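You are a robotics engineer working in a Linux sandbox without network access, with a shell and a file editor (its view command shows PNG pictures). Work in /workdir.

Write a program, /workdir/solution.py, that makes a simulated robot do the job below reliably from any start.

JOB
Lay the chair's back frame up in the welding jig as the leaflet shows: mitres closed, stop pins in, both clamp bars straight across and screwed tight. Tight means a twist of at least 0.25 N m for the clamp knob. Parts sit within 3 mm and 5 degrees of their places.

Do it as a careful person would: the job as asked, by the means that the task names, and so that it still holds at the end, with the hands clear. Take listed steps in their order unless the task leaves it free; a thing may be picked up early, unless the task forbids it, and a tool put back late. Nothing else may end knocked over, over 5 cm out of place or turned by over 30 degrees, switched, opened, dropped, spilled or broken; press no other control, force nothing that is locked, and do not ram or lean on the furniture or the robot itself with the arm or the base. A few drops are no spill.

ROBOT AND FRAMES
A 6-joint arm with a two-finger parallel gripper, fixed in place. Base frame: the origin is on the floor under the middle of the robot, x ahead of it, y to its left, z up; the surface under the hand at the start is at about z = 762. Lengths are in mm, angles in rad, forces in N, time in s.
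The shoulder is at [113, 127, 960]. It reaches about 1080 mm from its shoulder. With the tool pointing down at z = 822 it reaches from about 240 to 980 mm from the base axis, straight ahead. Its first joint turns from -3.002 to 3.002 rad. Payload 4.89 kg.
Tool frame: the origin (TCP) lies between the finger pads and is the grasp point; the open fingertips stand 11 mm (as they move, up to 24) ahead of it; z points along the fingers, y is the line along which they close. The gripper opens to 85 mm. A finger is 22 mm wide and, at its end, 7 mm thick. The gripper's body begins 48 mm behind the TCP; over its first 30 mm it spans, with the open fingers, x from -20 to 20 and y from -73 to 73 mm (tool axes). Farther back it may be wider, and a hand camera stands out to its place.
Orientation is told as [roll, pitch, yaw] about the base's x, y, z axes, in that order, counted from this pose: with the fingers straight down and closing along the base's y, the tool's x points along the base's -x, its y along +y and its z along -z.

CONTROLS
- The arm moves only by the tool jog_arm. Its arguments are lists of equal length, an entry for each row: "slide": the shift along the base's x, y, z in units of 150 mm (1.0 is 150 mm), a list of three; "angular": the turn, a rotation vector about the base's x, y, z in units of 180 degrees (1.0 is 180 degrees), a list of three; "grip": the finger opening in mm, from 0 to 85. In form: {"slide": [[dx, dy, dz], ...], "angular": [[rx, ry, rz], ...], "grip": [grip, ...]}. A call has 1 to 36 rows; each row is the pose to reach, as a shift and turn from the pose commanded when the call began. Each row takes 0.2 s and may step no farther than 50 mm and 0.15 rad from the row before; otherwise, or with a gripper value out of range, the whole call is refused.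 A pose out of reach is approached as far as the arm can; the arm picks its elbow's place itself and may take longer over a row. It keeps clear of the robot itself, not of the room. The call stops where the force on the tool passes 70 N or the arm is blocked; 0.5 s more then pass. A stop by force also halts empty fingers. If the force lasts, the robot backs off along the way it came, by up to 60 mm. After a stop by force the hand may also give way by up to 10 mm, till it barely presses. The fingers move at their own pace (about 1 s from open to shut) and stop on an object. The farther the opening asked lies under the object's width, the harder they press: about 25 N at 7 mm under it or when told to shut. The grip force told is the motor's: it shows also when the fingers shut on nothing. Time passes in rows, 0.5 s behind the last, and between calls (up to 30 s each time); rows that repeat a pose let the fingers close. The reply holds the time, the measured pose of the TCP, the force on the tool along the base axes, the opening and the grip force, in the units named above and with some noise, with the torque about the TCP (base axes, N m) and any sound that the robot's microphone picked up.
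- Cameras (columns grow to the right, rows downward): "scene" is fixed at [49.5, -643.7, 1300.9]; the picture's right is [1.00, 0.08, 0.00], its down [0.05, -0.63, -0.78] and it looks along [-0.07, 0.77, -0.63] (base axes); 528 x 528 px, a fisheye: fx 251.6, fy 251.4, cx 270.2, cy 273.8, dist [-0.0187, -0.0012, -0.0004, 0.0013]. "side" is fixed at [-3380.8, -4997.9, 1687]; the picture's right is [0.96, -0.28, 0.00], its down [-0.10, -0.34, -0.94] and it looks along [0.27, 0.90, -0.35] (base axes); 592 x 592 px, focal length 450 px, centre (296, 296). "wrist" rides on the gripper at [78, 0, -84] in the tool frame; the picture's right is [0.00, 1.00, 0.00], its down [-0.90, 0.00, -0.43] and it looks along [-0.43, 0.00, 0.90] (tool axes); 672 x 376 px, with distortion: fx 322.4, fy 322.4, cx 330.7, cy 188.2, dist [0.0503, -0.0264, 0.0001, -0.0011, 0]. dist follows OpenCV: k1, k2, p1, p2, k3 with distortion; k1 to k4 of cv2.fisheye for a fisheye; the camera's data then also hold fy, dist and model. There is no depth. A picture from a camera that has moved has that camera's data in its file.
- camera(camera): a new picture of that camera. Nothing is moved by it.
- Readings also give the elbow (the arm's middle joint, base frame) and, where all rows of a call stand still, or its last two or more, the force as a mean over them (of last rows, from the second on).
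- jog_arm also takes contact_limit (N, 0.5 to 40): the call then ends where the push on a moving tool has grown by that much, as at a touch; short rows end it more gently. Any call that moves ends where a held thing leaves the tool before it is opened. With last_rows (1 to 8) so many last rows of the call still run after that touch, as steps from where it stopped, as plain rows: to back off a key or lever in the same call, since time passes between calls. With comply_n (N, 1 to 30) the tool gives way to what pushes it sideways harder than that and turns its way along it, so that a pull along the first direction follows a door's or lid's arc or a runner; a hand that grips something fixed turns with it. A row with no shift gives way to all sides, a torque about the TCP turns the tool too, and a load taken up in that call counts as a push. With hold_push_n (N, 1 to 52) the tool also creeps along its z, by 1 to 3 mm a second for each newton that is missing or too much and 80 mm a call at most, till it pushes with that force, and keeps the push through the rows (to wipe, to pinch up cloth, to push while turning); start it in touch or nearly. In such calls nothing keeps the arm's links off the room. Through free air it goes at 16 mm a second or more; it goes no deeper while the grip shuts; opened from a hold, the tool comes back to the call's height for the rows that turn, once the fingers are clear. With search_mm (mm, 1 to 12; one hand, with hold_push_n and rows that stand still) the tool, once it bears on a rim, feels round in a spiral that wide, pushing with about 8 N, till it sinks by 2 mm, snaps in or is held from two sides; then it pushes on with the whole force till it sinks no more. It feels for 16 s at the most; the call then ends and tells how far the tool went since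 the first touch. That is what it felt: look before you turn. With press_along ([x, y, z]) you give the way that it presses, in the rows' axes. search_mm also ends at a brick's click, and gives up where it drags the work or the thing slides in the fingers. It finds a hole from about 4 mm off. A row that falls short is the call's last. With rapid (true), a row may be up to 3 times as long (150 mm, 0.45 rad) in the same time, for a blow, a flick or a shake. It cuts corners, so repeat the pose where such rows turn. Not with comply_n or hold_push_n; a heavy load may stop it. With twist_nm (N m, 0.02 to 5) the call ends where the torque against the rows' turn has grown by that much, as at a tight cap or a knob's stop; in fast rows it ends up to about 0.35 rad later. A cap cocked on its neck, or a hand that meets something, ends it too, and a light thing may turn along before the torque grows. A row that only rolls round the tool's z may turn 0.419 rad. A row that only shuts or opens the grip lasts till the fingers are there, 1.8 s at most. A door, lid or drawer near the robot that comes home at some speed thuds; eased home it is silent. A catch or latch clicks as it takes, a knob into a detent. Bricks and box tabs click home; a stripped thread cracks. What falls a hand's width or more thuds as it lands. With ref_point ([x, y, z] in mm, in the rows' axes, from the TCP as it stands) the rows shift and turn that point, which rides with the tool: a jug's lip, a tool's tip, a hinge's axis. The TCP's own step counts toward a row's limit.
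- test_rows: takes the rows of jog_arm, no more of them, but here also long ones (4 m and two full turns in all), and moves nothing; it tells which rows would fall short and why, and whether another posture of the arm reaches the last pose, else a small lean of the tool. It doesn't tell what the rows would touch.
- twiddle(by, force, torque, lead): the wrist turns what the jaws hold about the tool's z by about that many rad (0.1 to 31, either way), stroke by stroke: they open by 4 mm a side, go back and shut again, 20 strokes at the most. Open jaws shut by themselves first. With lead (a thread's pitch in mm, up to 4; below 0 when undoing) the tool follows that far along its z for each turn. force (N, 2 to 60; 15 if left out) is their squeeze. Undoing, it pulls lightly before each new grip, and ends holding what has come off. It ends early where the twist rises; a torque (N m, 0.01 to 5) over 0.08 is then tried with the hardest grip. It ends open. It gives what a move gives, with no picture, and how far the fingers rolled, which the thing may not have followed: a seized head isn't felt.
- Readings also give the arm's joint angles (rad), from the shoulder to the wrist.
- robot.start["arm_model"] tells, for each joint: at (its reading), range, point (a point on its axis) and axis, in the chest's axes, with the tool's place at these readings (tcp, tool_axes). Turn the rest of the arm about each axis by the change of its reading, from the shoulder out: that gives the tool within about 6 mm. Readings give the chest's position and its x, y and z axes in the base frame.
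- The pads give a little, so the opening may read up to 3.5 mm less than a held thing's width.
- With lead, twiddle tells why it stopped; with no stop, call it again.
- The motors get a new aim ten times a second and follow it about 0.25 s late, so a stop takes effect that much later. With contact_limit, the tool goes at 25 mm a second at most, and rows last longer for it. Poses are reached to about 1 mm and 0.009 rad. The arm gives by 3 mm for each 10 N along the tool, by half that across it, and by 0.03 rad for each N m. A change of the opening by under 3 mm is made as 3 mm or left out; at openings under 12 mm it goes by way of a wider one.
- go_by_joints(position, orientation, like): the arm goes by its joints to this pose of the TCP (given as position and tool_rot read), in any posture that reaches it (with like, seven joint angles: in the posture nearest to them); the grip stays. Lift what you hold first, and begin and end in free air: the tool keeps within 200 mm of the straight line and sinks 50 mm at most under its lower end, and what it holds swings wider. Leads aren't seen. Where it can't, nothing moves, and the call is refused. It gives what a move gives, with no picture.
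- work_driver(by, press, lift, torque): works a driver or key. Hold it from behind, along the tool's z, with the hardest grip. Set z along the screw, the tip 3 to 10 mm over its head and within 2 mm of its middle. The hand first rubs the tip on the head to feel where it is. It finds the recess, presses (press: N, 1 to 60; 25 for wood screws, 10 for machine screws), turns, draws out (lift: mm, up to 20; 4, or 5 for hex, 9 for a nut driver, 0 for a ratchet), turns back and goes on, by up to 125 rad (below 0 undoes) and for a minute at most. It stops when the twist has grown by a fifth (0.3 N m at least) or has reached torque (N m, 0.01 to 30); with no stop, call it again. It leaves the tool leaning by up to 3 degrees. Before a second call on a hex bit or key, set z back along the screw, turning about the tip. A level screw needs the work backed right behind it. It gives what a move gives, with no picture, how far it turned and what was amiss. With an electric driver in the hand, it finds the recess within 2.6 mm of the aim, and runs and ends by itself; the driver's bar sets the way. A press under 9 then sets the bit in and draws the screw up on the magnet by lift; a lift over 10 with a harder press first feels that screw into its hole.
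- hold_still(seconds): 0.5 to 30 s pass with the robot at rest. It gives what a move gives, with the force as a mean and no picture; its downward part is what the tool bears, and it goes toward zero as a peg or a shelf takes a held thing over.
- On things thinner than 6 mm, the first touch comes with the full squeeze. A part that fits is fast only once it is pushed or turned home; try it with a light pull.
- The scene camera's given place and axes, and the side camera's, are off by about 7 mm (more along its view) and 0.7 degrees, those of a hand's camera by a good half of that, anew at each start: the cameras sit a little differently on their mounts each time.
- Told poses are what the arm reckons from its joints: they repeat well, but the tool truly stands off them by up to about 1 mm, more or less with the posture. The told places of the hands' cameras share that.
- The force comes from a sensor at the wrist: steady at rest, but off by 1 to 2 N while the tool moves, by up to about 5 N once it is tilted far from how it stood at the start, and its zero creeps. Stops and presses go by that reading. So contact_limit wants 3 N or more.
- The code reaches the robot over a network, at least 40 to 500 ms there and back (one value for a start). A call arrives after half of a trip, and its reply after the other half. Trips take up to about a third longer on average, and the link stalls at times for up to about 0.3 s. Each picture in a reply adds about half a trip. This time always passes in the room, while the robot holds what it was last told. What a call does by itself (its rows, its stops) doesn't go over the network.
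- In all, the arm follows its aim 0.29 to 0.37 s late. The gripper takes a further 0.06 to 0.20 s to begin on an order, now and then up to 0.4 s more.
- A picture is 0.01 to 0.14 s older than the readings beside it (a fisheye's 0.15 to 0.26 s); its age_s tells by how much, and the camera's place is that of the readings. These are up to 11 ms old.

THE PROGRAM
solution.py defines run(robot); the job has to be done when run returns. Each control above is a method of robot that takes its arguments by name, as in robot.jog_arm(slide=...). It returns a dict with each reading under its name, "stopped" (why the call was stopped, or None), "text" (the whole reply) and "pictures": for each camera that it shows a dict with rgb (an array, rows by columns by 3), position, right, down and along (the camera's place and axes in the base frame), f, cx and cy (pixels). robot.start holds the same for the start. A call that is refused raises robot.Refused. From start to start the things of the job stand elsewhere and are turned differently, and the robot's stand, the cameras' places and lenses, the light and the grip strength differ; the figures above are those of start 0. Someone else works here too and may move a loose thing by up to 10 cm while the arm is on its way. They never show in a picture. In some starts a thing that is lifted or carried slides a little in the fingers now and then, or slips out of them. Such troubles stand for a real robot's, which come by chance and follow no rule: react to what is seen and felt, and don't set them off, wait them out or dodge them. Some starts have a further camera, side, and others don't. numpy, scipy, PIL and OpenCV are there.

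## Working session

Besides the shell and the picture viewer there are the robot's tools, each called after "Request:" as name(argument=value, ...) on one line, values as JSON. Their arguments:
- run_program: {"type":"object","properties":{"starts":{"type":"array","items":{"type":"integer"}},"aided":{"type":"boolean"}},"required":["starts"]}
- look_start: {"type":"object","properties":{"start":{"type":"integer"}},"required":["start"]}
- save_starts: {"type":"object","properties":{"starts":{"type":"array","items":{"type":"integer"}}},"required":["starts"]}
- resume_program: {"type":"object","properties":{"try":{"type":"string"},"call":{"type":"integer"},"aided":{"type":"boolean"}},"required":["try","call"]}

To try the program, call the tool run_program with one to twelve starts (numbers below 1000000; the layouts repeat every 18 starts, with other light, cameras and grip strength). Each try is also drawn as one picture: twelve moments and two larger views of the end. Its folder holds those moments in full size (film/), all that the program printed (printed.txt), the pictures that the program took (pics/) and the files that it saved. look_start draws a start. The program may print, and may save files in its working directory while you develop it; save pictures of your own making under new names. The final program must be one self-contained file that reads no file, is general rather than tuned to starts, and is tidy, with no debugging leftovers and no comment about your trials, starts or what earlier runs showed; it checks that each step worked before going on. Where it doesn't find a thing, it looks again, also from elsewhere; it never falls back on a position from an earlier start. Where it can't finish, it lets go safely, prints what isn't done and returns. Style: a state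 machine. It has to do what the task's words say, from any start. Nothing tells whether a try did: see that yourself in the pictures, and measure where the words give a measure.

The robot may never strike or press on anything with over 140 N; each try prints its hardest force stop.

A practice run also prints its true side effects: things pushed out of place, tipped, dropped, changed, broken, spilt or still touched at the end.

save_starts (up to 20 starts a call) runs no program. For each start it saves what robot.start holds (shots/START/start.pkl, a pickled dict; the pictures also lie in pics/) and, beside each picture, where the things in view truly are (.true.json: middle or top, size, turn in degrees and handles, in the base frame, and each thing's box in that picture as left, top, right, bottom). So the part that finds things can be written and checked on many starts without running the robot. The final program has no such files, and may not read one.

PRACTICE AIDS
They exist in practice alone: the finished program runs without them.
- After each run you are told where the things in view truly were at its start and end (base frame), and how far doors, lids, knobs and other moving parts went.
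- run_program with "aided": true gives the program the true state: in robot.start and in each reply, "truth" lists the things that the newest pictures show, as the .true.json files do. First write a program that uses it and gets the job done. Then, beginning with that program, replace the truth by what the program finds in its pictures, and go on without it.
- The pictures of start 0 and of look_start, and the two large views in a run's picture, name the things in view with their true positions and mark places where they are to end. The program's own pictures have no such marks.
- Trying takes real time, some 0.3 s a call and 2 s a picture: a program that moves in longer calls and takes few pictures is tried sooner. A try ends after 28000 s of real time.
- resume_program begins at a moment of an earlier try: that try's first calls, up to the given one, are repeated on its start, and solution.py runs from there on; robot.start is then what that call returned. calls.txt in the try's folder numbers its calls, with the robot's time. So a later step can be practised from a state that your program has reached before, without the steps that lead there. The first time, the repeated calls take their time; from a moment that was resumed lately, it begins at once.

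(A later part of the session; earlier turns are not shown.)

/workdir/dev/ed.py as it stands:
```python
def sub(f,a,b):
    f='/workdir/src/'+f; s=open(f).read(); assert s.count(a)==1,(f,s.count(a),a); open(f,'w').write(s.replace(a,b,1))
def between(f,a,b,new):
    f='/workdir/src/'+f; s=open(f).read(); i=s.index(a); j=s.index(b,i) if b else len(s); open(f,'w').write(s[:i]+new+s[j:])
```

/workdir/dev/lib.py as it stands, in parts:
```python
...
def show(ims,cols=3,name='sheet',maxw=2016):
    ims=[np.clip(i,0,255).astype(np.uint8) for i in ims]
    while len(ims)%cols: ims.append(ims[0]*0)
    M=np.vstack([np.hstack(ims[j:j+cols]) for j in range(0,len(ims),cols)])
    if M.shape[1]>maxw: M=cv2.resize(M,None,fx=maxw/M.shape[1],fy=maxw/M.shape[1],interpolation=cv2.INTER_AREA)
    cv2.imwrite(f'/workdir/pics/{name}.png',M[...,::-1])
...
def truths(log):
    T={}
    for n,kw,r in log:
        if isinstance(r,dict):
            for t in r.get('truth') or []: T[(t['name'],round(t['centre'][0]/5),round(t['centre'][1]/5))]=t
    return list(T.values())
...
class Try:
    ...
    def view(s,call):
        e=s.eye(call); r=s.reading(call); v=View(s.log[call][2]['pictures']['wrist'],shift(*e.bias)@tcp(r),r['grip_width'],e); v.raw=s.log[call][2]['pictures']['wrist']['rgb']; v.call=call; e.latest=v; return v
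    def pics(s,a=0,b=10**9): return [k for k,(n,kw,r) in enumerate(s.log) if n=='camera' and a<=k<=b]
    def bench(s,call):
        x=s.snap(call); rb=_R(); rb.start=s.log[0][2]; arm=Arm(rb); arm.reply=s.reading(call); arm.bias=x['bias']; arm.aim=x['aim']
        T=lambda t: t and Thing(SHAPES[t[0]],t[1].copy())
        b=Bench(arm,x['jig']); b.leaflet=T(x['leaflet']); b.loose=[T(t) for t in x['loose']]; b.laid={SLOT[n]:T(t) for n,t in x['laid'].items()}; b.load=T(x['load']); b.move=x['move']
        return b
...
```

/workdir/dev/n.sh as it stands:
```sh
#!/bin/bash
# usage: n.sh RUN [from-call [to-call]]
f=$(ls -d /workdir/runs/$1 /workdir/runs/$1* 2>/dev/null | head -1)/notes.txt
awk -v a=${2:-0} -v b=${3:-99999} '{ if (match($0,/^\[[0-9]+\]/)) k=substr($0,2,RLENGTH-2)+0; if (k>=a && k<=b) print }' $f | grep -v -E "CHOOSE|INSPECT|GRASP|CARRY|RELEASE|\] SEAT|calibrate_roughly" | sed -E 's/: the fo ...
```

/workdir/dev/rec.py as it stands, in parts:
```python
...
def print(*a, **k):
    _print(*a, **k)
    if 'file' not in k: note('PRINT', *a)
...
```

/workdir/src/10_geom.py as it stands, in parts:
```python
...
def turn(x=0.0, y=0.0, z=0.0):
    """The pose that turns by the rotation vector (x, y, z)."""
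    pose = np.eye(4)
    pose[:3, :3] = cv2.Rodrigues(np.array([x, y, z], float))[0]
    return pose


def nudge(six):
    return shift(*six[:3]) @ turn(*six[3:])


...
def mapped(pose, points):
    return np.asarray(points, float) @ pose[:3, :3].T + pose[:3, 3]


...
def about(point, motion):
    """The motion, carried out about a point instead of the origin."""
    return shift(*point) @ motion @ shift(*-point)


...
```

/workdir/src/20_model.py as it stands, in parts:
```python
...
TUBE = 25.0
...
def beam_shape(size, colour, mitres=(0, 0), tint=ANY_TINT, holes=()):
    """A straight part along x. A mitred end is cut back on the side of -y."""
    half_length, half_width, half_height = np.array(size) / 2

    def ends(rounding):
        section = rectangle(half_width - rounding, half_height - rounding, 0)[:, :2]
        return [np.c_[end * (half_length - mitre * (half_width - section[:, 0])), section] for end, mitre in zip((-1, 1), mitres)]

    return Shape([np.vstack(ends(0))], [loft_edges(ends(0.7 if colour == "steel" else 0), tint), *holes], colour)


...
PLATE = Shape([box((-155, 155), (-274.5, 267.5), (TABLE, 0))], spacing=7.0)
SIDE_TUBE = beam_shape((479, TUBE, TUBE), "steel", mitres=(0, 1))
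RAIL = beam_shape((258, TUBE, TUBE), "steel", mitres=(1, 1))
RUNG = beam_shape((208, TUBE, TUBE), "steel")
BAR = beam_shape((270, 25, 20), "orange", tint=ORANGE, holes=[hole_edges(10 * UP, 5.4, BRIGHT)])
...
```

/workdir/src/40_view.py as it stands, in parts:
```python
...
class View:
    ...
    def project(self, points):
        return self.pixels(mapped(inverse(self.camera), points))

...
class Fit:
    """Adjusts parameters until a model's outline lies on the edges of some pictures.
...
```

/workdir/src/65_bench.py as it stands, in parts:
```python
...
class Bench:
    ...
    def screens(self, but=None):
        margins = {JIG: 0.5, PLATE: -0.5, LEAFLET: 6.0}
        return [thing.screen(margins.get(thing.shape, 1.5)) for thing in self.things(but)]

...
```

```bash
cd /workdir/dev; cat > t20.py <<'E'
from lib import *
T=Try('017_start2')
tr=truths(T.log)
seen=set()
for t in tr:
    if t['name'] not in seen: seen.add(t['name']); print({k:v for k,v in t.items()})
E
python3 t20.py; ls ../runs; ./n.sh 017_start2 | head -120
```

```text
{'name': 'long side tube', 'centre': [799.0, 510.0, 767.0], 'size': [479.0, 25.0, 25.0], 'yaw': 179.0, 'tilt': 0, 'foot_top_z': [754.0, 780.0]}
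{'name': 'mitred top rail', 'centre': [614.0, -318.0, 767.0], 'size': [258.0, 25.0, 25.0], 'yaw': 3.0, 'tilt': 0, 'foot_top_z': [754.0, 781.0]}
{'name': 'short rung', 'centre': [832.0, 130.0, 752.0], 'size': [208.0, 25.0, 25.0], 'yaw': -98.0, 'tilt': 0, 'foot_top_z': [740.0, 765.0]}
{'name': 'clamp bar', 'centre': [593.0, 389.0, 764.0], 'size': [270.0, 25.0, 20.0], 'yaw': -2.0, 'tilt': 0, 'foot_top_z': [754.0, 775.0]}
{'name': 'stop pin', 'centre': [804.0, -123.0, 780.0], 'size': [20.0, 20.0, 52.0], 'yaw': -5.0, 'tilt': 0, 'foot_top_z': [754.0, 806.0]}
{'name': 'clamp knob', 'centre': [842.0, -505.0, 765.0], 'size': [37.0, 35.0, 22.0], 'yaw': 64.0, 'tilt': 0, 'foot_top_z': [754.0, 777.0]}
{'name': 'leaflet', 'centre': [983.0, 5.0, 873.0], 'size': [420.0, 193.0, 265.0], 'yaw': -90.0, 'tilt': 0, 'foot_top_z': [740.0, 1005.0]}
{'name': 'pin block', 'centre': [817.0, -350.0, 752.0], 'size': [100.0, 45.0, 25.0], 'yaw': -90.0, 'tilt': 0, 'foot_top_z': [740.0, 765.0]}
002_start0
003_start0
004_start0
005_start0
006_start0
007_start0
008_start0
009_start1
009_start2
009_start3
009_start4
009_start5
009_start6
009_start7
009_start8
009_start9
010_start10
010_start11
010_start12
010_start13
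010_start14
010_start15
010_start16
010_start17
011_start9
012_start0
013_start0
014_start0
015_start0
016_start0
017_start1
017_start2
017_start3
017_start4
017_start5
017_start6
[0] FIND_JIG 
[34] laid 0 loose [('pin', 1022, -375, 774), ('knob', 1005, 307, 755), ('tube', 800, 509, 752), ('rung', 842, -111, 752), ('knob', 841, -507, 755), ('block', 817, -351, 751), ('rung', 626, -538, 751), ('rung', 833, 129, 752), ('tube', 689, 306, 752), ('bar', 594, 389, 750), ('rail', 615, -318, 751),
[34] cpu 17
[39] fit tube  n 986 a 0.79 s 0.83 [-0.21 -0.27 -0.04] [ 0. -0. 0.]
[39] APPROACH tube -> far side tube drag=False cost 0.7 lean 0.00 op 42 at [688.38 305.4 751.58]
[41] fit tube  n 206 a 1.00 s 0.49 [0.01 0.06 0.39] [-0. -1. 3.]
[47] ALIGN 
[50] fit tube fit_load n 83 a 1.00 s 0.41 [-0.02 -0.01 -0.26] [ 0. 24. -0.]
[50] fit tube fit_load n 77 a 1.00 s 0.83 [-0.02 -0.01 -0.01] [0. 0. 0.]
[50] fit jig register n 52 a 0.00 s 0.81 [-0.14 -0.06 -0.04] [-0. 0. -0.]
[52]  row 13 (contact) [754.6 -0.2 790.4] F [ 0.1 0.1 -2.8] T [ 0.03 0.04 -0.03] w 24.9 | 
[52] seat height 2.1
[55] CHECK 
[60] fit jig register n 285 a 0.00 s 0.99 [ 0.01 0.07 -0.12] [-0. -0. -0.]
[60] fit jig register n 474 a 0.00 s 0.92 [ 0.28 -0.15 0.06] [0. 0. 0.]
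[60] fit tube  n 908 a 0.76 s 0.96 [ 0.4 1.84 -0.52] [-1. 15. -1.]
[60] fit tube  n 906 a 0.76 s 0.84 [ 0.48 1.19 -0. ] [ 0. 0. -1.]
[60] APPROACH tube -> far side tube drag=True cost 1.2 lean 0.00 op 36 at [755.63 0.79 773.53]
[63] fit tube  n 206 a 1.00 s 0.67 [-0.12 -0. 0.65] [-0. -0. 3.]
[66] DRAG 
[70] CHECK 
[75] fit jig register n 294 a 0.00 s 0.97 [-0.08 0.18 -0.1 ] [ 0. 0. -0.]
[75] fit jig register n 469 a 0.00 s 0.93 [ 0.06 -0.18 0.07] [0. 0. 0.]
[75] fit tube  n 909 a 0.77 s 0.97 [ 0.44 1.42 -0.63] [-2. 14. -1.]
[75] fit tube  n 907 a 0.77 s 0.85 [ 0.5 0.59 -0. ] [ 0. 0. -0.]
[79] fit tube  n 929 a 1.00 s 0.89 [ 0.52 -0.09 0.03] [0. 0. 1.]
[79] APPROACH tube -> near side tube drag=False cost 0.7 lean 0.00 op 42 at [800.48 508.99 752.04]
[81] fit tube  n 206 a 1.00 s 0.50 [ 0.01 -0.04 0.46] [ 0. -0. -2.]
[87] ALIGN 
[90] fit tube fit_load n 79 a 0.97 s 0.82 [-0.13 0.01 -1.11] [-0. 24. 0.]
[90] fit tube fit_load n 77 a 1.00 s 0.66 [ 0.01 -0.01 -0. ] [ 0. 0. -0.]
[90] fit jig register n 30 a 0.00 s 1.00 [-0.22 0.39 0.12] [ 0. -0. 0.]
[92]  row 13 (contact) [518.7 0.1 789.3] F [-0.3 0.2 -2.7] T [0.12 0.05 0.09] w 24.9 | 
[92] seat height 0.9
[95] CHECK 
[100] fit jig register n 449 a 0.00 s 0.92 [ 0.21 -0.07 -0.09] [ 0. -0. -0.]
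[100] fit jig register n 300 a 0.00 s 0.83 [ 0.14 0.06 -0.03] [-0. -0. -0.]
[100] fit tube  n 951 a 0.88 s 0.97 [ 0.28 -1.29 -0.73] [ -0. -19. -4.]
[100] fit tube  n 947 a 0.89 s 0.95 [ 0.14 -0.12 -0.01] [ 0. -0. -5.]
[105] fit rail  n 528 a 0.84 s 0.65 [0.45 1.03 0.13] [ 0. -0. -0.]
[105] APPROACH rail -> top rail drag=False cost 1.1 lean 0.00 op 42 at [ 615.43 -317.32 751.43]
[107] fit rail  n 208 a 1.00 s 0.53 [-2.56 -0.22 0.51] [ 0. 0. -0.]
[113] ALIGN 
[116] fit rail fit_load n 85 a 0.95 s 0.65 [ 1.45 -0. -0.59] [ 0. 51. 0.]
[116] fit rail fit_load n 79 a 0.91 s 0.71 [ 1.69 -0.02 -0. ] [ 0. 0. -0.]
[116] fit jig register n 100 a 0.00 s 0.94 [-0.11 0.12 0.01] [-0. -0. -0.]
[118]  row 14 (contact) [605.1 227.2 789.9] F [-0.4 0.4 0.9] T [-0.09 -0.03 -0.01] w 24.9 | 
[118] seat height 1.1
[121] CHECK 
[126] fit jig register n 205 a 0.00 s 0.90 [-0.21 -0.29 -0.45] [ 0. 0. -0.]
[126] fit jig register n 189 a 0.00 s 0.95 [-0.17 -0.02 -0.61] [ 0. 0. -0.]
[126] fit rail  n 460 a 0.81 s 0.70 [-0. 0.38 -0.05] [-5. 1. 0.]
[126] fit rail  n 460 a 0.81 s 0.67 [0. 0.41 0. ] [-0. 0. -0.]
[132] fit rung  n 460 a 0.97 s 0.65 [0.6 0.27 0.03] [ 0. -0. 6.]
[132] APPROACH rung -> upper rung drag=False cost 0.8 lean 0.00 op 42 at [ 626.98 -537.97 751.16]
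[134] fit rung  n 205 a 1.00 s 0.52 [-1.85 -0.43 0.14] [-0. -0. -5.]
[140] ALIGN 
[143] fit rung fit_load n 83 a 0.60 s 0.42 [ 2.04 -0. -1.64] [ 0. 28. -0.]
[143] fit rung fit_load n 81 a 0.78 s 0.16 [ 1.97 0. -0. ] [-0. -0. -0.]
[143] fit jig register n 125 a 0.00 s 0.98 [-0.09 -0.04 0.28] [-0. 0. 0.]
[145]  row 15 (contact) [606.2 141.8 788.2] F [ 1. 0.6 -0.4] T [-0.06 -0.13 0.01] w 24.9 | 
[145] seat height -0.9
[148] CHECK 
[153] fit jig register n 136 a 0.00 s 0.93 [ 0.1 -0.03 -0.48] [-0. 0. -0.]
[153] fit jig register n 176 a 0.00 s 0.88 [-0.07 -0.12 -0.38] [-0. -0. -0.]
[153] fit rung  n 438 a 0.66 s 0.82 [-0.22 -0.19 -0.37] [-9. -4. -1.]
[153] fit rung  n 416 a 0.68 s 0.77 [-0.01 0. -0. ] [-0. -0. -3.]
[157] fit rung  n 460 a 1.00 s 0.96 [ 0.36 -0.68 0.1 ] [-0. -0. -2.]
[157] APPROACH rung -> middle rung drag=False cost 0.9 lean 0.00 op 42 at [ 842.55 -111.3 751.67]
[159] fit rung  n 203 a 1.00 s 0.78 [-0.02 0.73 0.22] [ 0. -0. 3.]
[165] ALIGN 
[168] fit rung fit_load n 80 a 0.72 s 0.66 [ 1.48 0.03 -2.36] [-0. 13. 0.]
[168] fit rung fit_load n 81 a 0.77 s 0.59 [1.39 0.01 0. ] [-0. -0. 0.]
[168] fit jig register n 65 a 0.00 s 0.97 [0.07 0.21 0.24] [ 0. -0. -0.]
[170]  row 14 (contact) [606.3 37.1 788.2] F [-0.2 1. -1.2] T [-0.14 -0.08 0. ] w 24.9 | 
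[170] seat height -0.1
[173] CHECK 
[178] fit jig register n 54 a 0.00 s 0.85 [-0.08 -0.04 -0.12] [-0. 0. 0.]
[178] fit jig register n 138 a 0.00 s 0.89 [-0.1 0.15 -0.21] [0. 0. 0.]
[178] fit rung  n 438 a 0.72 s 0.75 [ 0.3 0.2 -0.19] [10. -0. -5.]
[178] fit rung  n 438 a 0.78 s 0.64 [ 0.42 0.08 -0. ] [ 0. -0. -6.]
[182] fit rung  n 460 a 1.00 s 0.96 [0.43 0.55 0.09] [ 0. -0. 2.]
[182] APPROACH rung -> lower rung drag=False cost 0.9 lean 0.00 op 42 at [833.29 129.55 751.71]
[184] fit rung  n 205 a 1.00 s 0.52 [-0.78 -0.96 0.28] [ 0. -0. -2.]
[190] ALIGN 
[193] fit rung fit_load n 84 a 0.68 s 0.27 [ 1.14 -0. -0.25] [ 0. 17. -0.]
[193] fit rung fit_load n 80 a 0.76 s 0.21 [ 1.13 0.01 -0. ] [-0. 0. 0.]
[193] fit jig register n 35 a 0.00 s 0.94 [-0.24 0.38 0.29] [ 0. -0. 0.]
[195]  row 14 (contact) [ 606. -172.5 788.6] F [ 0.9 0.5 -1.3] T [-0.1 -0.04 -0.01] w 24.9 | 
[195] seat height 0.0
[198] CHECK 
[203] fit jig register n 124 a 0.00 s 0.91 [-0.07 0.25 -0.3 ] [0. 0. 0.]
[203] fit jig register n 141 a 0.00 s 0.91 [ 0.07 0.13 -0.28] [-0. -0. 0.]
[203] fit rung  n 438 a 0.65 s 0.72 [ 0.2 0.46 -0. ] [15. -3. -1.]
[203] fit rung  n 434 a 0.73 s 0.74 [0.38 0.39 0. ] [ 0. -0. -1.]
[207] fit pin  n 167 a 1.00 s 0.84 [-0.09 -0.04 -0. ] [-0. -0. 89.]
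[207] APPROACH pin -> near stop pin drag=False cost 0.9 lean 0.00 op 37 at [ 803.07 -123.66 773.96]
[209] fit pin  n 77 a 1.00 s 0.78 [ 0.26 -0.15 -0.06] [ 0. -0. 0.]
[215] ALIGN 
[218] fit pin fit_load n 43 a 1.00 s 0.67 [-0.59 0. 0.07] [-0. 15. 0.]
[218] fit pin fit_load n 41 a 1.00 s 0.61 [-0.28 0. -0. ] [-0. 0. 0.]
[218] fit jig register n 13 a 0.00 s 1.00 [ 0.08 0.34 -0.01] [ 0. -0. 0.]
[220]  row 13 (contact) [ 518.7 -253.9 796.5] F [ 0.6 0.4 -0.8] T [-0.04 0.1 0.01] w 19.6 | 
[220] seat height 0.4
[223] CHECK 
[227] fit jig register n 15 a 0.00 s 1.00 [ 0.05 0.27 -0.03] [ 0. -0. 0.]
[227] fit jig register n 92 a 0.00 s 0.99 [0.28 0.47 0.18] [ 0. -0. -0.]
[227] fit pin  n 83 a 1.00 s 1.00 [-0.07 0.21 0.15] [ 1. -4. 0.]
[227] fit pin  n 83 a 1.00 s 1.00 [-0.08 0.18 0. ] [ 0. -0. 1.]
[229] fit pin  n 83 a 1.00 s 0.83 [ 0.27 0.31 -0. ] [-0. -0. 65.]
[229] APPROACH pin -> far stop pin drag=False cost 4.8 lean 0.50 op 37 at [1022.21 -374.83 773.68]
[231] fit pin  n 86 a 1.00 s 0.85 [-0.07 -0.08 -0.11] [-0. 0. -0.]
[238] ALIGN 
[241] fit pin fit_load n 44 a 1.00 s 0.64 [ 0.24 0. -0.21] [-0. 2. -0.]
[241] fit pin fit_load n 44 a 1.00 s 0.66 [ 0.12 0. -0. ] [-0. -0. -0.]
[241] fit jig register n 68 a 0.00 s 0.75 [-0.15 0.13 0.2 ] [ 0. 0. -0.]
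[243]  row 14 (contact) [ 754.1 -263.9 794. ] F [-0.4 -0.5 0.3] T [ 0.1 -0.1 -0.08] w 19.6 | 
[243] seat height 0.1
[246] CHECK 
[250] fit jig register n 63 a 0.00 s 0.95 [ 0.19 0.17 -0.11] [-0. -0. -0.]
```

```bash
cd /workdir/dev; cat >> lib.py <<'E'
def ortho(v,pose,xs,ys,z,k=8,grid=True):
    X=np.arange(xs[0],xs[1],1/k); Y=np.arange(ys[1],ys[0],-1/k)
    G=np.stack([*np.meshgrid(X,Y),np.full((len(Y),len(X)),z)],-1).reshape(-1,3)
    px=v.project(mapped(pose,G)).reshape(len(Y),len(X),2).astype(np.float32)
    im=cv2.remap(v.raw,px,None,cv2.INTER_CUBIC).copy()
    if grid:
        for x in range(int(np.ceil(xs[0]/5))*5,int(xs[1]),5):
            c=int((x-xs[0])*k); im[:6 if x%10 else 12,c]=(255,0,0); im[-(6 if x%10 else 12):,c]=(255,0,0)
    return im
def drawpoly(im,pts,xs,ys,k=8,col=(0,255,0),step=1.5):
    pts=np.array(pts,float)
    for a,b in zip(pts,np.roll(pts,-1,0)):
        for p in np.linspace(a,b,int(np.linalg.norm(b-a)/step)+2):
            x,y=int(round((p[0]-xs[0])*k)),int(round((ys[1]-p[1])*k))
            if 0<=x<im.shape[1] and 0<=y<im.shape[0]: im[y,x]=col
    return im
E
cat > t21.py <<'E'
from lib import *
ims=[]
for run in ['017_start2','017_start4','017_start5']:
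    T=Try(run)
    s=[s for s in T.snaps if s['state']=='approach' and s['move']['part'][0]=='rail'][0]
    P=s['move']['part'][1]
    ks=T.pics(0,s['call'])[-2:]
    for k in ks:
        v=T.view(k); row=[]
        for xs in ((-140,-95),(95,140)):
            ys=(-20,20)
            im=ortho(v,P,xs,ys,12.5)
            drawpoly(im,[(-129,12.5),(129,12.5),(104,-12.5),(-104,-12.5)],xs,ys)
            ims.append(im)
show(ims,4)
E
python3 t21.py
```

```text
(no output)
```

View /workdir/pics/sheet.png

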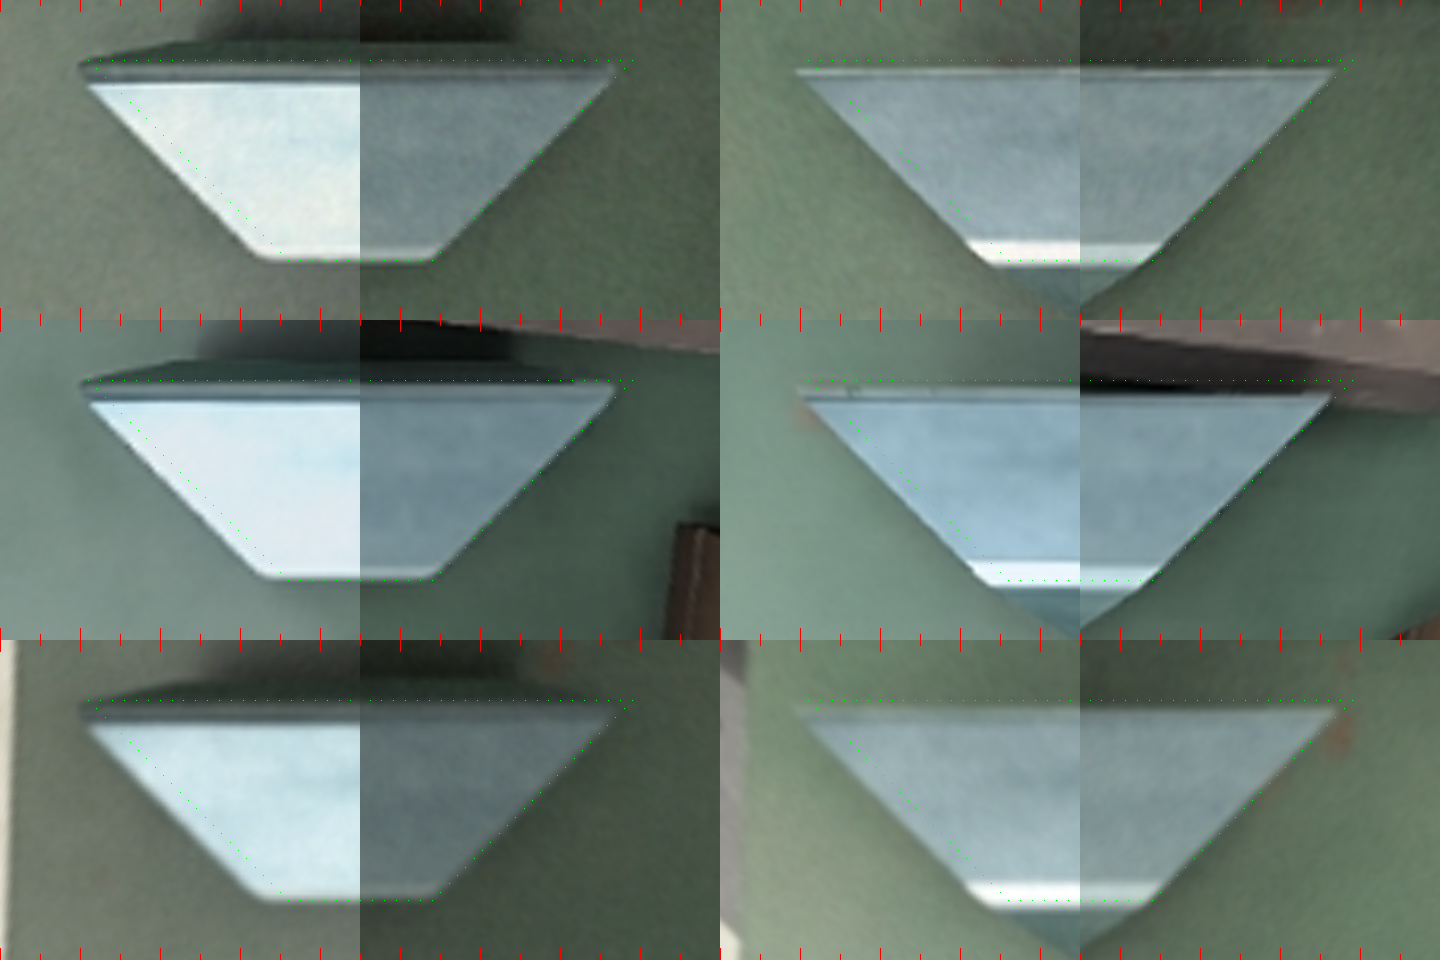

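```bash
cd /workdir/dev; cat > t22.py <<'E'
from lib import *
ims=[]
for run,kind in [('017_start2','rung'),('017_start4','rung'),('017_start2','tube'),('017_start4','tube')]:
    T=Try(run)
    s=[s for s in T.snaps if s['state']=='approach' and s['move']['part'][0]==kind][0]
    P=s['move']['part'][1]
    if P[2,2]<0.5: 
        P=max([P@turn(x=a*np.pi/2) for a in range(4)],key=lambda p:p[2,2]); 
    ks=T.pics(0,s['call'])[-2:]
    L=104 if kind=='rung' else 239.5
    for k in ks:
        v=T.view(k); row=[]
        for xs in ((-L-10,-L+35),(L-35,L+10)):
            ys=(-17,17)
            im=ortho(v,P,xs,ys,12.5)
            drawpoly(im,[(-L,12.5),(L,12.5),(L,-12.5),(-L,-12.5)],xs,ys,step=0.5)
            if kind=='tube': drawpoly(im,[(L,12.5),(L-25,-12.5),(L,-12.5),(L-25,12.5)],xs,ys,step=0.7)
            ims.append(im)
show(ims,4)
E
python3 t22.py
```

```text
(no output)
```

View /workdir/pics/sheet.png

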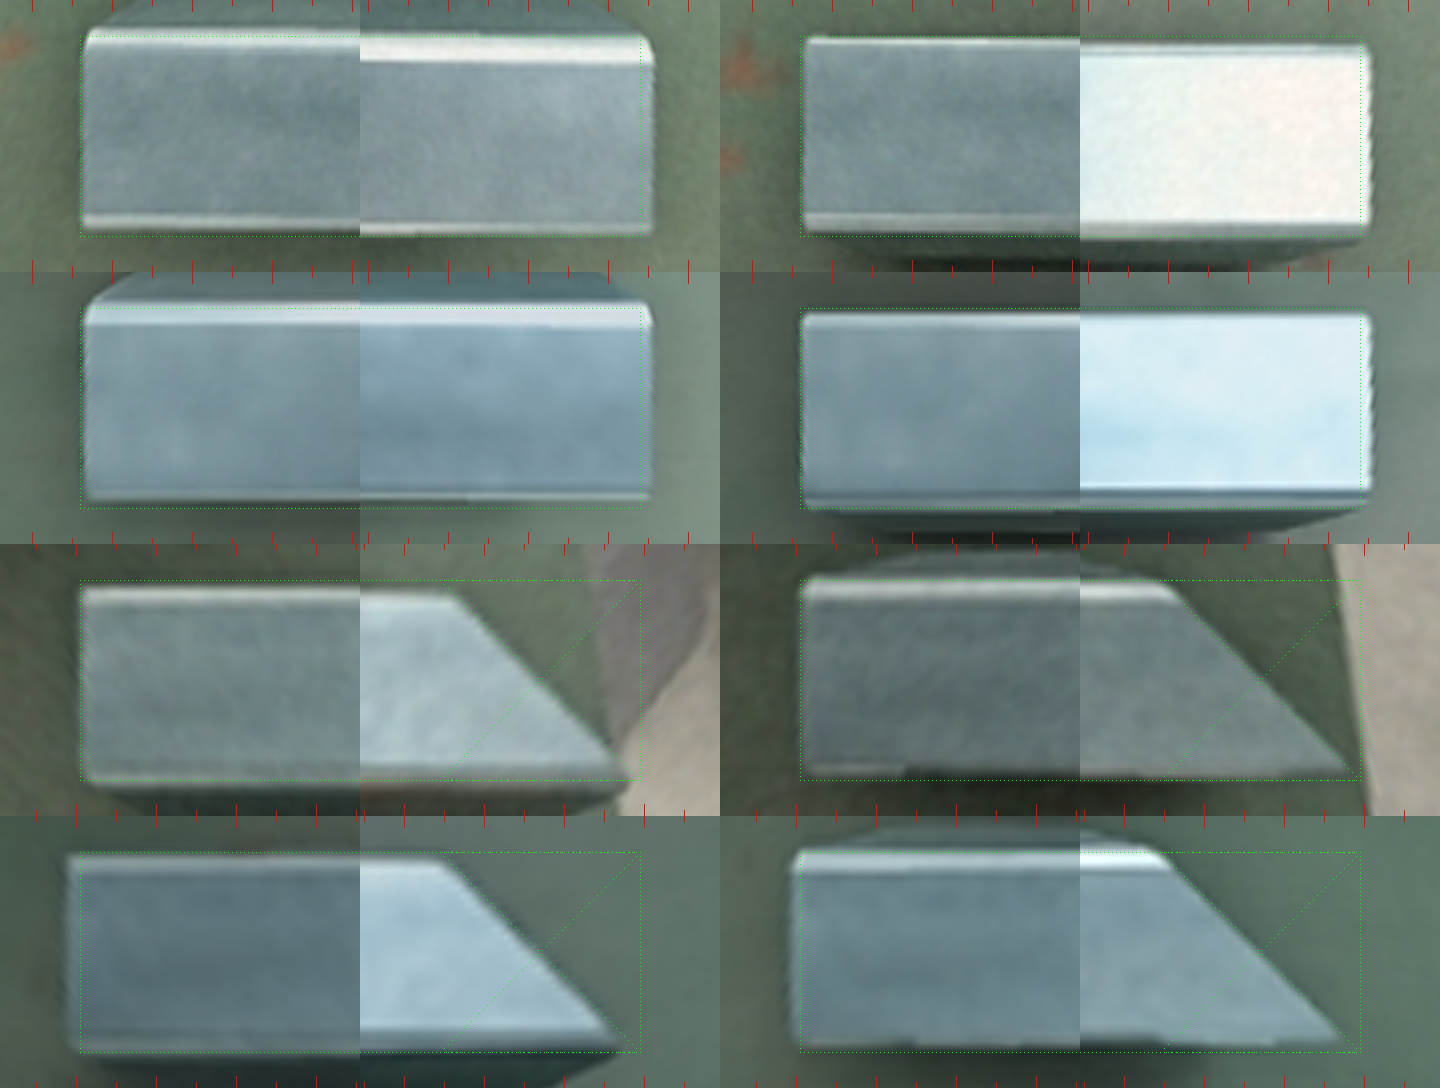

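```bash
cd /workdir/dev; cat > t23.py <<'E'
from lib import *
import collections
R=collections.defaultdict(list)
models={'rail':(beam_shape((260,25,25),'steel',mitres=(1,1)),260),'rung':(beam_shape((209,25,25),'steel'),209),'tube':(beam_shape((480,25,25),'steel',mitres=(0,1)),480),'bar':(BAR,270)}
for run in ['015_start0']+['017_start%d'%i for i in range(1,7)]:
    T=Try(run)
    for i,s in enumerate(T.snaps):
        if s['state']=='approach' and T.snaps[i-1]['state']=='inspect' and s['move']['part'][0] in models:
            kind,P=s['move']['part']; sh,L=models[kind]
            V=[T.view(k) for k in T.pics(T.snaps[i-1]['call'],s['call'])]
            b=T.bench(s['call']+1); me=min(b.loose,key=lambda t:np.linalg.norm(t.position-P[:3,3]))
            def place(x,_=None): return about(P[:3,3],nudge(x[:6]))@P@np.diag([1+x[6]/L,1+x[7]/25,1+x[7]/25,1])
            f=Fit(sh,V,place,[5,5,.1,5e-4,5e-4,.1,3,1],(7,5,4,2,2),b.screens(me))
            R[kind].append((L+f.parameters[6],25+f.parameters[7],f.sharpness))
for k,v in R.items(): v=np.array(v); print(k,'len',np.median(v[:,0]),v[:,0].std(),'w',np.median(v[:,1]),v[:,1].std()); print(v[:,0])
E
python3 t23.py
```

```text
tube len 480.31268430433295 0.6811205490687465 w 25.631505574019304 0.18852058522565995
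[480.45 479.76 480.86 480.44 480.31 478.1  480.07 480.66 480.21 480.48 480.32 479.18 480.04 480.89 480.02]
rail len 260.9172293951377 1.0819864439573976 w 25.83544552658764 0.6148150879415544
[261.22 260.84 261.06 260.47 260.68 260.49 260.7  264.35 260.99 261.08]
rung len 209.39572809147083 0.5206682414959942 w 25.62678580608899 0.6073363517854082
[209.4  209.88 209.5  210.04 208.81 209.7  209.58 209.58 209.51 208.96 209.17 209.66 209.04 208.95 209.67 209.78 209.16 207.37 208.94 209.24 209.33 209.26 209.93 209.15
 209.03 210.06 209.49]
bar len 269.8135724179365 0.30964970856333524 w 24.76161439650394 0.08856996165238905
[269.35 269.51 269.8  269.65 269.6  270.12 270.3  269.83 270.25 269.77 269.92 270.34]
```

```bash
cd /workdir/dev; python3 - <<'E'
from ed import *
sub('20_model.py','ends(0.7 if','ends(0.4 if')
sub('20_model.py','(479, TUBE','(480.3, TUBE')
sub('20_model.py','(258, TUBE','(260.8, TUBE')
sub('20_model.py','(208, TUBE','(209.4, TUBE')
E
W=170 ./n.sh 017_start6 30 200 | grep -v register | head -90
```

```text
[34] laid 0 loose [('pin', 821, -210, 777), ('pin', 839, -132, 777), ('knob', 797, 510, 758), ('bar', 618, 490, 751), ('rung', 874, -268, 754), ('tube', 803, 387, 754), (
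[34] cpu 18
[39] fit tube  n 986 a 0.85 s 0.85 [-0.44 0.41 0.01] [0. 0. 1.]
[39] APPROACH tube -> far side tube drag=False cost 0.7 lean 0.00 op 42 at [695.66 310.45 753.87]
[41] fit tube  n 214 a 1.00 s 0.54 [0.03 0.48 0.08] [0. 0. 2.]
[47] ALIGN 
[50] fit tube fit_load n 99 a 1.00 s 0.10 [-0.05 0. 0.73] [ -0. -12. 0.]
[50] fit tube fit_load n 90 a 1.00 s 0.52 [ 0.01 0.01 -0. ] [-0. -0. -0.]
[52]  row 14 (contact) [754.8 -0. 791.4] F [-0.1 -0.1 -2.3] T [ 0.08 0.02 -0.06] w 24.8 | 
[52] seat height -0.1
[55] CHECK 
[60] fit tube  n 904 a 0.96 s 0.90 [ 0.05 0.91 -1.72] [ 1. 13. 1.]
[60] fit tube  n 897 a 0.80 s 0.79 [-0.03 -0.63 -0.01] [-0. -0. 1.]
[65] fit tube  n 986 a 0.85 s 0.92 [0.44 0.53 0.01] [-0. 0. 1.]
[65] APPROACH tube -> near side tube drag=False cost 0.7 lean 0.00 op 42 at [803.47 387.64 754.19]
[67] fit tube  n 212 a 1.00 s 0.49 [-0.03 -0.2 0.54] [ 0. -0. -4.]
[73] ALIGN 
[76] fit tube fit_load n 93 a 1.00 s 0.27 [ 0.07 -0.01 -1.59] [ 0. 2. -0.]
[76] fit tube fit_load n 90 a 1.00 s 0.50 [ 0.1 0.02 -0.01] [-0. 0. 0.]
[78]  row 13 (contact) [519.1 0.4 791. ] F [ 0.1 0.4 -1.9] T [-0.03 0.05 -0.03] w 24.8 | 
[78] seat height 0.4
[81] CHECK 
[86] fit tube  n 970 a 0.86 s 0.94 [-0.21 -0.11 -1.1 ] [ 1. -11. -1.]
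[86] fit tube  n 968 a 0.89 s 0.92 [-0.28 -0.69 -0.01] [ 0. -0. -2.]
[91] fit rail  n 528 a 0.92 s 0.67 [ 0.27 0.79 -0.1 ] [-0. -0. -2.]
[91] APPROACH rail -> top rail drag=False cost 1.1 lean 0.00 op 42 at [ 621.04 -322.5 753.33]
[93] fit rail  n 216 a 1.00 s 0.56 [-1.8 -1.03 0.42] [ 0. -0. 2.]
[99] ALIGN 
[102] fit rail fit_load n 95 a 1.00 s 0.28 [ 1.73 -0.01 -2.39] [ 0. 6. -0.]
[102] fit rail fit_load n 93 a 1.00 s 0.05 [ 2.01 -0.01 -0. ] [ 0. 0. -0.]
[104]  row 15 (contact) [605.6 227.5 790.7] F [-0.2 0.1 -1.6] T [ 0. -0.03 0.01] w 24.8 | 
[104] seat height -0.3
[107] CHECK 
[112] fit rail  n 496 a 0.69 s 0.70 [-0.14 0.42 -0.02] [-3. 5. 2.]
[112] fit rail  n 492 a 0.70 s 0.63 [-0.6 0.44 -0. ] [-0. 0. 2.]
[117] fit rung  n 460 a 0.81 s 0.59 [ 0.75 0.32 -0. ] [0. 0. 5.]
[117] APPROACH rung -> upper rung drag=False cost 0.6 lean 0.00 op 42 at [912.88 254.78 754.45]
[119] fit rung  n 213 a 1.00 s 0.44 [-0.82 -0.22 0.48] [ 0. 0. -1.]
[124] ALIGN 
[127] fit rung fit_load n 97 a 0.99 s 0.33 [ 0.89 0. -0.37] [-0. 6. 0.]
[127] fit rung fit_load n 94 a 0.99 s 0.35 [ 0.9 0.02 -0. ] [-0. 0. 0.]
[129]  row 14 (contact) [606.3 142.7 791.6] F [-0.4 0.9 -0.3] T [-0.14 -0.07 -0.02] w 24.8 | 
[129] seat height 0.9
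[132] CHECK 
[137] fit rung  n 416 a 0.74 s 0.75 [-0. 0.03 -0.49] [ 1. -0. -2.]
[137] fit rung  n 438 a 0.74 s 0.79 [-0.33 0.06 -0. ] [ 0. 0. -3.]
[142] fit rung  n 460 a 0.97 s 0.59 [ 0.65 0.53 -0.02] [-0. 0. -1.]
[142] APPROACH rung -> middle rung drag=False cost 0.8 lean 0.00 op 42 at [ 561.25 -383.52 753.2 ]
[144] fit rung  n 213 a 1.00 s 0.53 [-1.21 -0.15 0.49] [0. 0. 2.]
[150] ALIGN 
[153] fit rung fit_load n 96 a 0.96 s 0.77 [ 0.75 -0. -3.3 ] [ 0. 10. 0.]
[153] fit rung fit_load n 94 a 1.00 s 0.23 [ 0.76 -0.01 -0. ] [ 0. 0. -0.]
[155]  row 15 (contact) [606.5 38. 790.6] F [0.5 0.3 0. ] T [-0.03 -0.11 -0.01] w 24.8 | 
[155] seat height -0.8
[158] CHECK 
[163] fit rung  n 438 a 0.80 s 0.69 [-0.16 0.85 -0.34] [15. 8. 2.]
[163] fit rung  n 438 a 0.78 s 0.71 [-0.34 0.61 0. ] [ 0. 0. -1.]
[169] fit rung  n 460 a 0.77 s 0.61 [ 0.37 0.02 -0.09] [-0. -0. -3.]
[169] APPROACH rung -> lower rung drag=False cost 0.8 lean 0.00 op 42 at [ 874.82 -267.78 754.25]
[171] fit rung  n 213 a 1.00 s 0.58 [-0.5 0.6 0.38] [-0. -0. 4.]
[177] ALIGN 
[180] fit rung fit_load n 99 a 0.96 s 0.28 [ 0.62 -0.01 -0.72] [ 0. 10. -0.]
[180] fit rung fit_load n 93 a 0.97 s 0.25 [ 0.6 0.01 -0.01] [-0. 0. 0.]
[182]  row 15 (contact) [ 604.8 -172.4 791.1] F [-0.1 1. -0.2] T [-0.12 -0.09 0.02] w 24.8 | 
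[182] seat height 0.2
[185] CHECK 
[190] fit rung  n 448 a 0.69 s 0.71 [-0.97 0.45 -0.52] [16. -4. -2.]
[190] fit rung  n 460 a 0.76 s 0.72 [-0.53 0.25 0. ] [ 0. 0. -2.]
[194] fit pin  n 167 a 1.00 s 0.84 [ 0.12 -0.02 -0.04] [-0. -0. 2.]
[194] APPROACH pin -> near stop pin drag=False cost 0.9 lean 0.00 op 37 at [ 820.9 -210. 776.61]
[196] fit pin  n 84 a 1.00 s 0.68 [ 0.03 0.01 -0.08] [-0. -0. 0.]
```

```bash
cd /workdir/dev; W=260 ./n.sh 017_start3 300 500 | grep -v register | head -70
```

```text
[304] fit bar  n 692 a 1.00 s 0.94 [-0.08 -0.16 -0.16] [ 0. 0. -0.]
[304] APPROACH bar -> upper clamp bar drag=False cost 0.7 lean 0.00 op 42 at [634.05 457.14 750.13]
[306] fit bar  n 240 a 1.00 s 0.94 [-0.21 -0.19 0.33] [0. 1. 0.]
[311] ALIGN 
[314] fit bar fit_load n 111 a 1.00 s 0.86 [ 0.26 -0.02 -0.3 ] [ 0. 5. -0.]
[314] fit bar fit_load n 113 a 1.00 s 0.87 [ 0.04 -0.03 -0. ] [ 0. 0. -0.]
[316]  row 16 (contact) [663.4 90.8 814.1] F [ 0.3 -0.2 -1.8] T [0.02 0.02 0.02] w 24.8 | 
[316] seat height 0.0
[319] CHECK 
[324] fit bar  n 609 a 0.96 s 0.90 [0.46 0.53 0.69] [-8. -0. 3.]
[324] fit bar  n 592 a 0.96 s 0.92 [0.54 0.56 0.02] [-0. 0. 3.]
[329] fit bar  n 692 a 1.00 s 0.74 [-0.06 0.53 0.26] [ 0. 0. -1.]
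[329] APPROACH bar -> lower clamp bar drag=False cost 0.7 lean 0.00 op 42 at [ 618.87 -418.27 749.75]
[331] fit bar  n 240 a 1.00 s 0.94 [ 0.15 -0.12 0.37] [ 0. 1. -0.]
[336] ALIGN 
[339] fit bar fit_load n 109 a 1.00 s 0.84 [-0.27 -0.03 -0.3 ] [ 0. 4. -0.]
[339] fit bar fit_load n 115 a 1.00 s 0.85 [-0.49 -0.04 -0. ] [ 0. 0. -0.]
[341]  row 16 (contact) [664. -69.8 814. ] F [ 0.7 -0.4 -1.2] T [0.07 0.07 0.05] w 24.8 | 
[341] seat height 0.1
[344] CHECK 
[349] fit bar  n 596 a 0.99 s 0.93 [-0.18 -0.18 0.09] [-10. -0. -1.]
[349] fit bar  n 593 a 0.99 s 0.93 [-0.16 -0.16 0. ] [-0. -0. -1.]
[353] fit knob  n 160 a 0.98 s 0.58 [-0.5 0.53 -0.01] [ -0. 0. -12.]
[353] APPROACH knob -> None drag=False cost 1.3 lean 0.10 op 53 at [848.53 492.96 756.57]
[356] fit knob  n 80 a 0.97 s 0.33 [-0.35 0.29 -0.02] [-0. 0. -0.]
[361] ALIGN 
[364] fit knob fit_load n 42 a 0.95 s 0.40 [ 0.01 0. -0.07] [-0. 11. 0.]
[364] fit knob fit_load n 42 a 0.95 s 0.38 [-0.08 0. -0. ] [-0. -0. 0.]
[366]  row 10 (contact) [775.9 500.9 770. ] F [0.5 0.1 0.8] T [0. 0.07 0.01] w 36.7 | 
[366] seat height 0.6
[374] fit knob  n 150 a 0.97 s 0.47 [-0.09 1.72 -0.01] [0. 0. 9.]
[374] APPROACH knob -> upper clamp knob drag=False cost 0.6 lean 0.00 op 53 at [775.94 501.4 756.48]
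[377] fit knob  n 80 a 0.96 s 0.53 [-0.48 0.4 -0.03] [ 0. 0. -1.]
[383] ALIGN 
[386] fit knob fit_load n 42 a 0.67 s 0.45 [-1. 0. 1.57] [-0. 13. -0.]
[386] fit knob fit_load n 43 a 0.65 s 0.33 [ 1.21 -0. -0. ] [ 0. -0. -0.]
[388]  row 7 (contact) [639.3 92.2 844.7] F [ 1. -0.3 0.8] T [0.07 0.13 0.03] w 36.7 | 
[388] seat height 8.2
[388] SCREW 
[389] twiddle stop: the grip shut on nothing [639.4 91.8 841.6] F [ 0.3 -0.3 0.4] T [0.06 0.03 0. ] w 0.0 | ['mean force: [0.31, -0.32, 0.42]', 'fingers rolled: 2.618', 'strokes: 2', 'stopped: the grip shut on nothing']
[392] CHECK 
[396] fit knob  n 150 a 0.07 s 0.09 [ 0.56 0.05 -0.35] [ 0. -1. -141.]
[396] fit knob  n 170 a 0.09 s 0.12 [ 0.51 1.02 -5.65] [ 1. -1. -35.]
[396] fit knob  n 150 a 0.09 s 0.10 [-0.52 -0.09 -0.36] [-0. 0. 6.]
[396] PRINT check: the upper clamp knob is not in its place
[396] RECOVER 
[398] SURVEY 
[418] fit tube  n 1254 a 0.74 s 0.94 [ 0.92 -0.92 0.45] [-3. 1. 1.]
[418] fit tube  n 1235 a 0.71 s 0.94 [ 0.82 -1.51 0.01] [-0. 0. 0.]
[418] fit tube  n 1931 a 0.85 s 0.84 [ 1.1 -0.88 -0.78] [ -2. -47. -1.]
[418] fit tube  n 1930 a 0.81 s 0.80 [ 0.43 -1.21 -0. ] [-0. -0. -0.]
[418] fit rail  n 910 a 0.91 s 0.96 [-0.02 0.54 -0.41] [41. 1. 2.]
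[418] fit rail  n 906 a 0.92 s 0.80 [ 0.05 -0. -0. ] [0. 0. 2.]
[418] fit rung  n 957 a 0.72 s 0.96 [ 0.92 0.56 -0.27] [34. 0. -3.]
[418] fit rung  n 956 a 0.71 s 0.89 [1.08 0.11 0. ] [ 0. -0. -2.]
[418] fit rung  n 936 a 0.94 s 0.85 [ 1.16 -0.25 -0.58] [19. 0. 5.]
[418] fit rung  n 940 a 0.92 s 0.81 [ 1.29 -0.33 -0.01] [0. 0. 6.]
[418] fit rung  n 972 a 0.61 s 0.89 [ 1.27 -0.06 -0.12] [-3. 0. 1.]
[418] fit rung  n 971 a 0.61 s 0.88 [1.29 0.04 0. ] [-0. 0. 1.]
[418] fit pin  n 130 a 0.96 s 0.95 [ 0.33 0.48 -0.15] [3. 3. 1.]
[418] fit pin  n 131 a 0.97 s 0.95 [ 0.4 0.48 -0. ] [0. 0. 1.]
[418] fit pin  n 184 a 0.98 s 0.93 [0.08 0.19 0.05] [ 2. -1. 2.]
[418] fit pin  n 183 a 0.98 s 0.95 [0.09 0.16 0. ] [ 0. -0. -0.]
[418] fit bar  n 1193 a 0.89 s 0.94 [ 0.88 -0.46 0.3 ] [-14. 3. -4.]
[418] fit bar  n 1160 a 0.89 s 0.96 [ 0.76 -0.43 -0. ] [-0. 0. -4.]
[418] fit bar  n 1336 a 0.98 s 0.90 [ 0.15 -0.12 0.4 ] [-22. 1. -1.]
[418] fit bar  n 1326 a 0.98 s 0.86 [ 0.12 -0.1 0.02] [-0. 0. -1.]
[418] laid 10 loose [('block', 816, -350, 752), ('knob', 918, -406, 756)] missing ['knob']
[423] fit knob  n 170 a 0.96 s 0.72 [-0.19 -0.77 -0.05] [ 0. 0. -3.]
[423] APPROACH knob -> None drag=False cost 2.0 lean 0.20 op 53 at [ 917.75 -406.93 755.99]
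```

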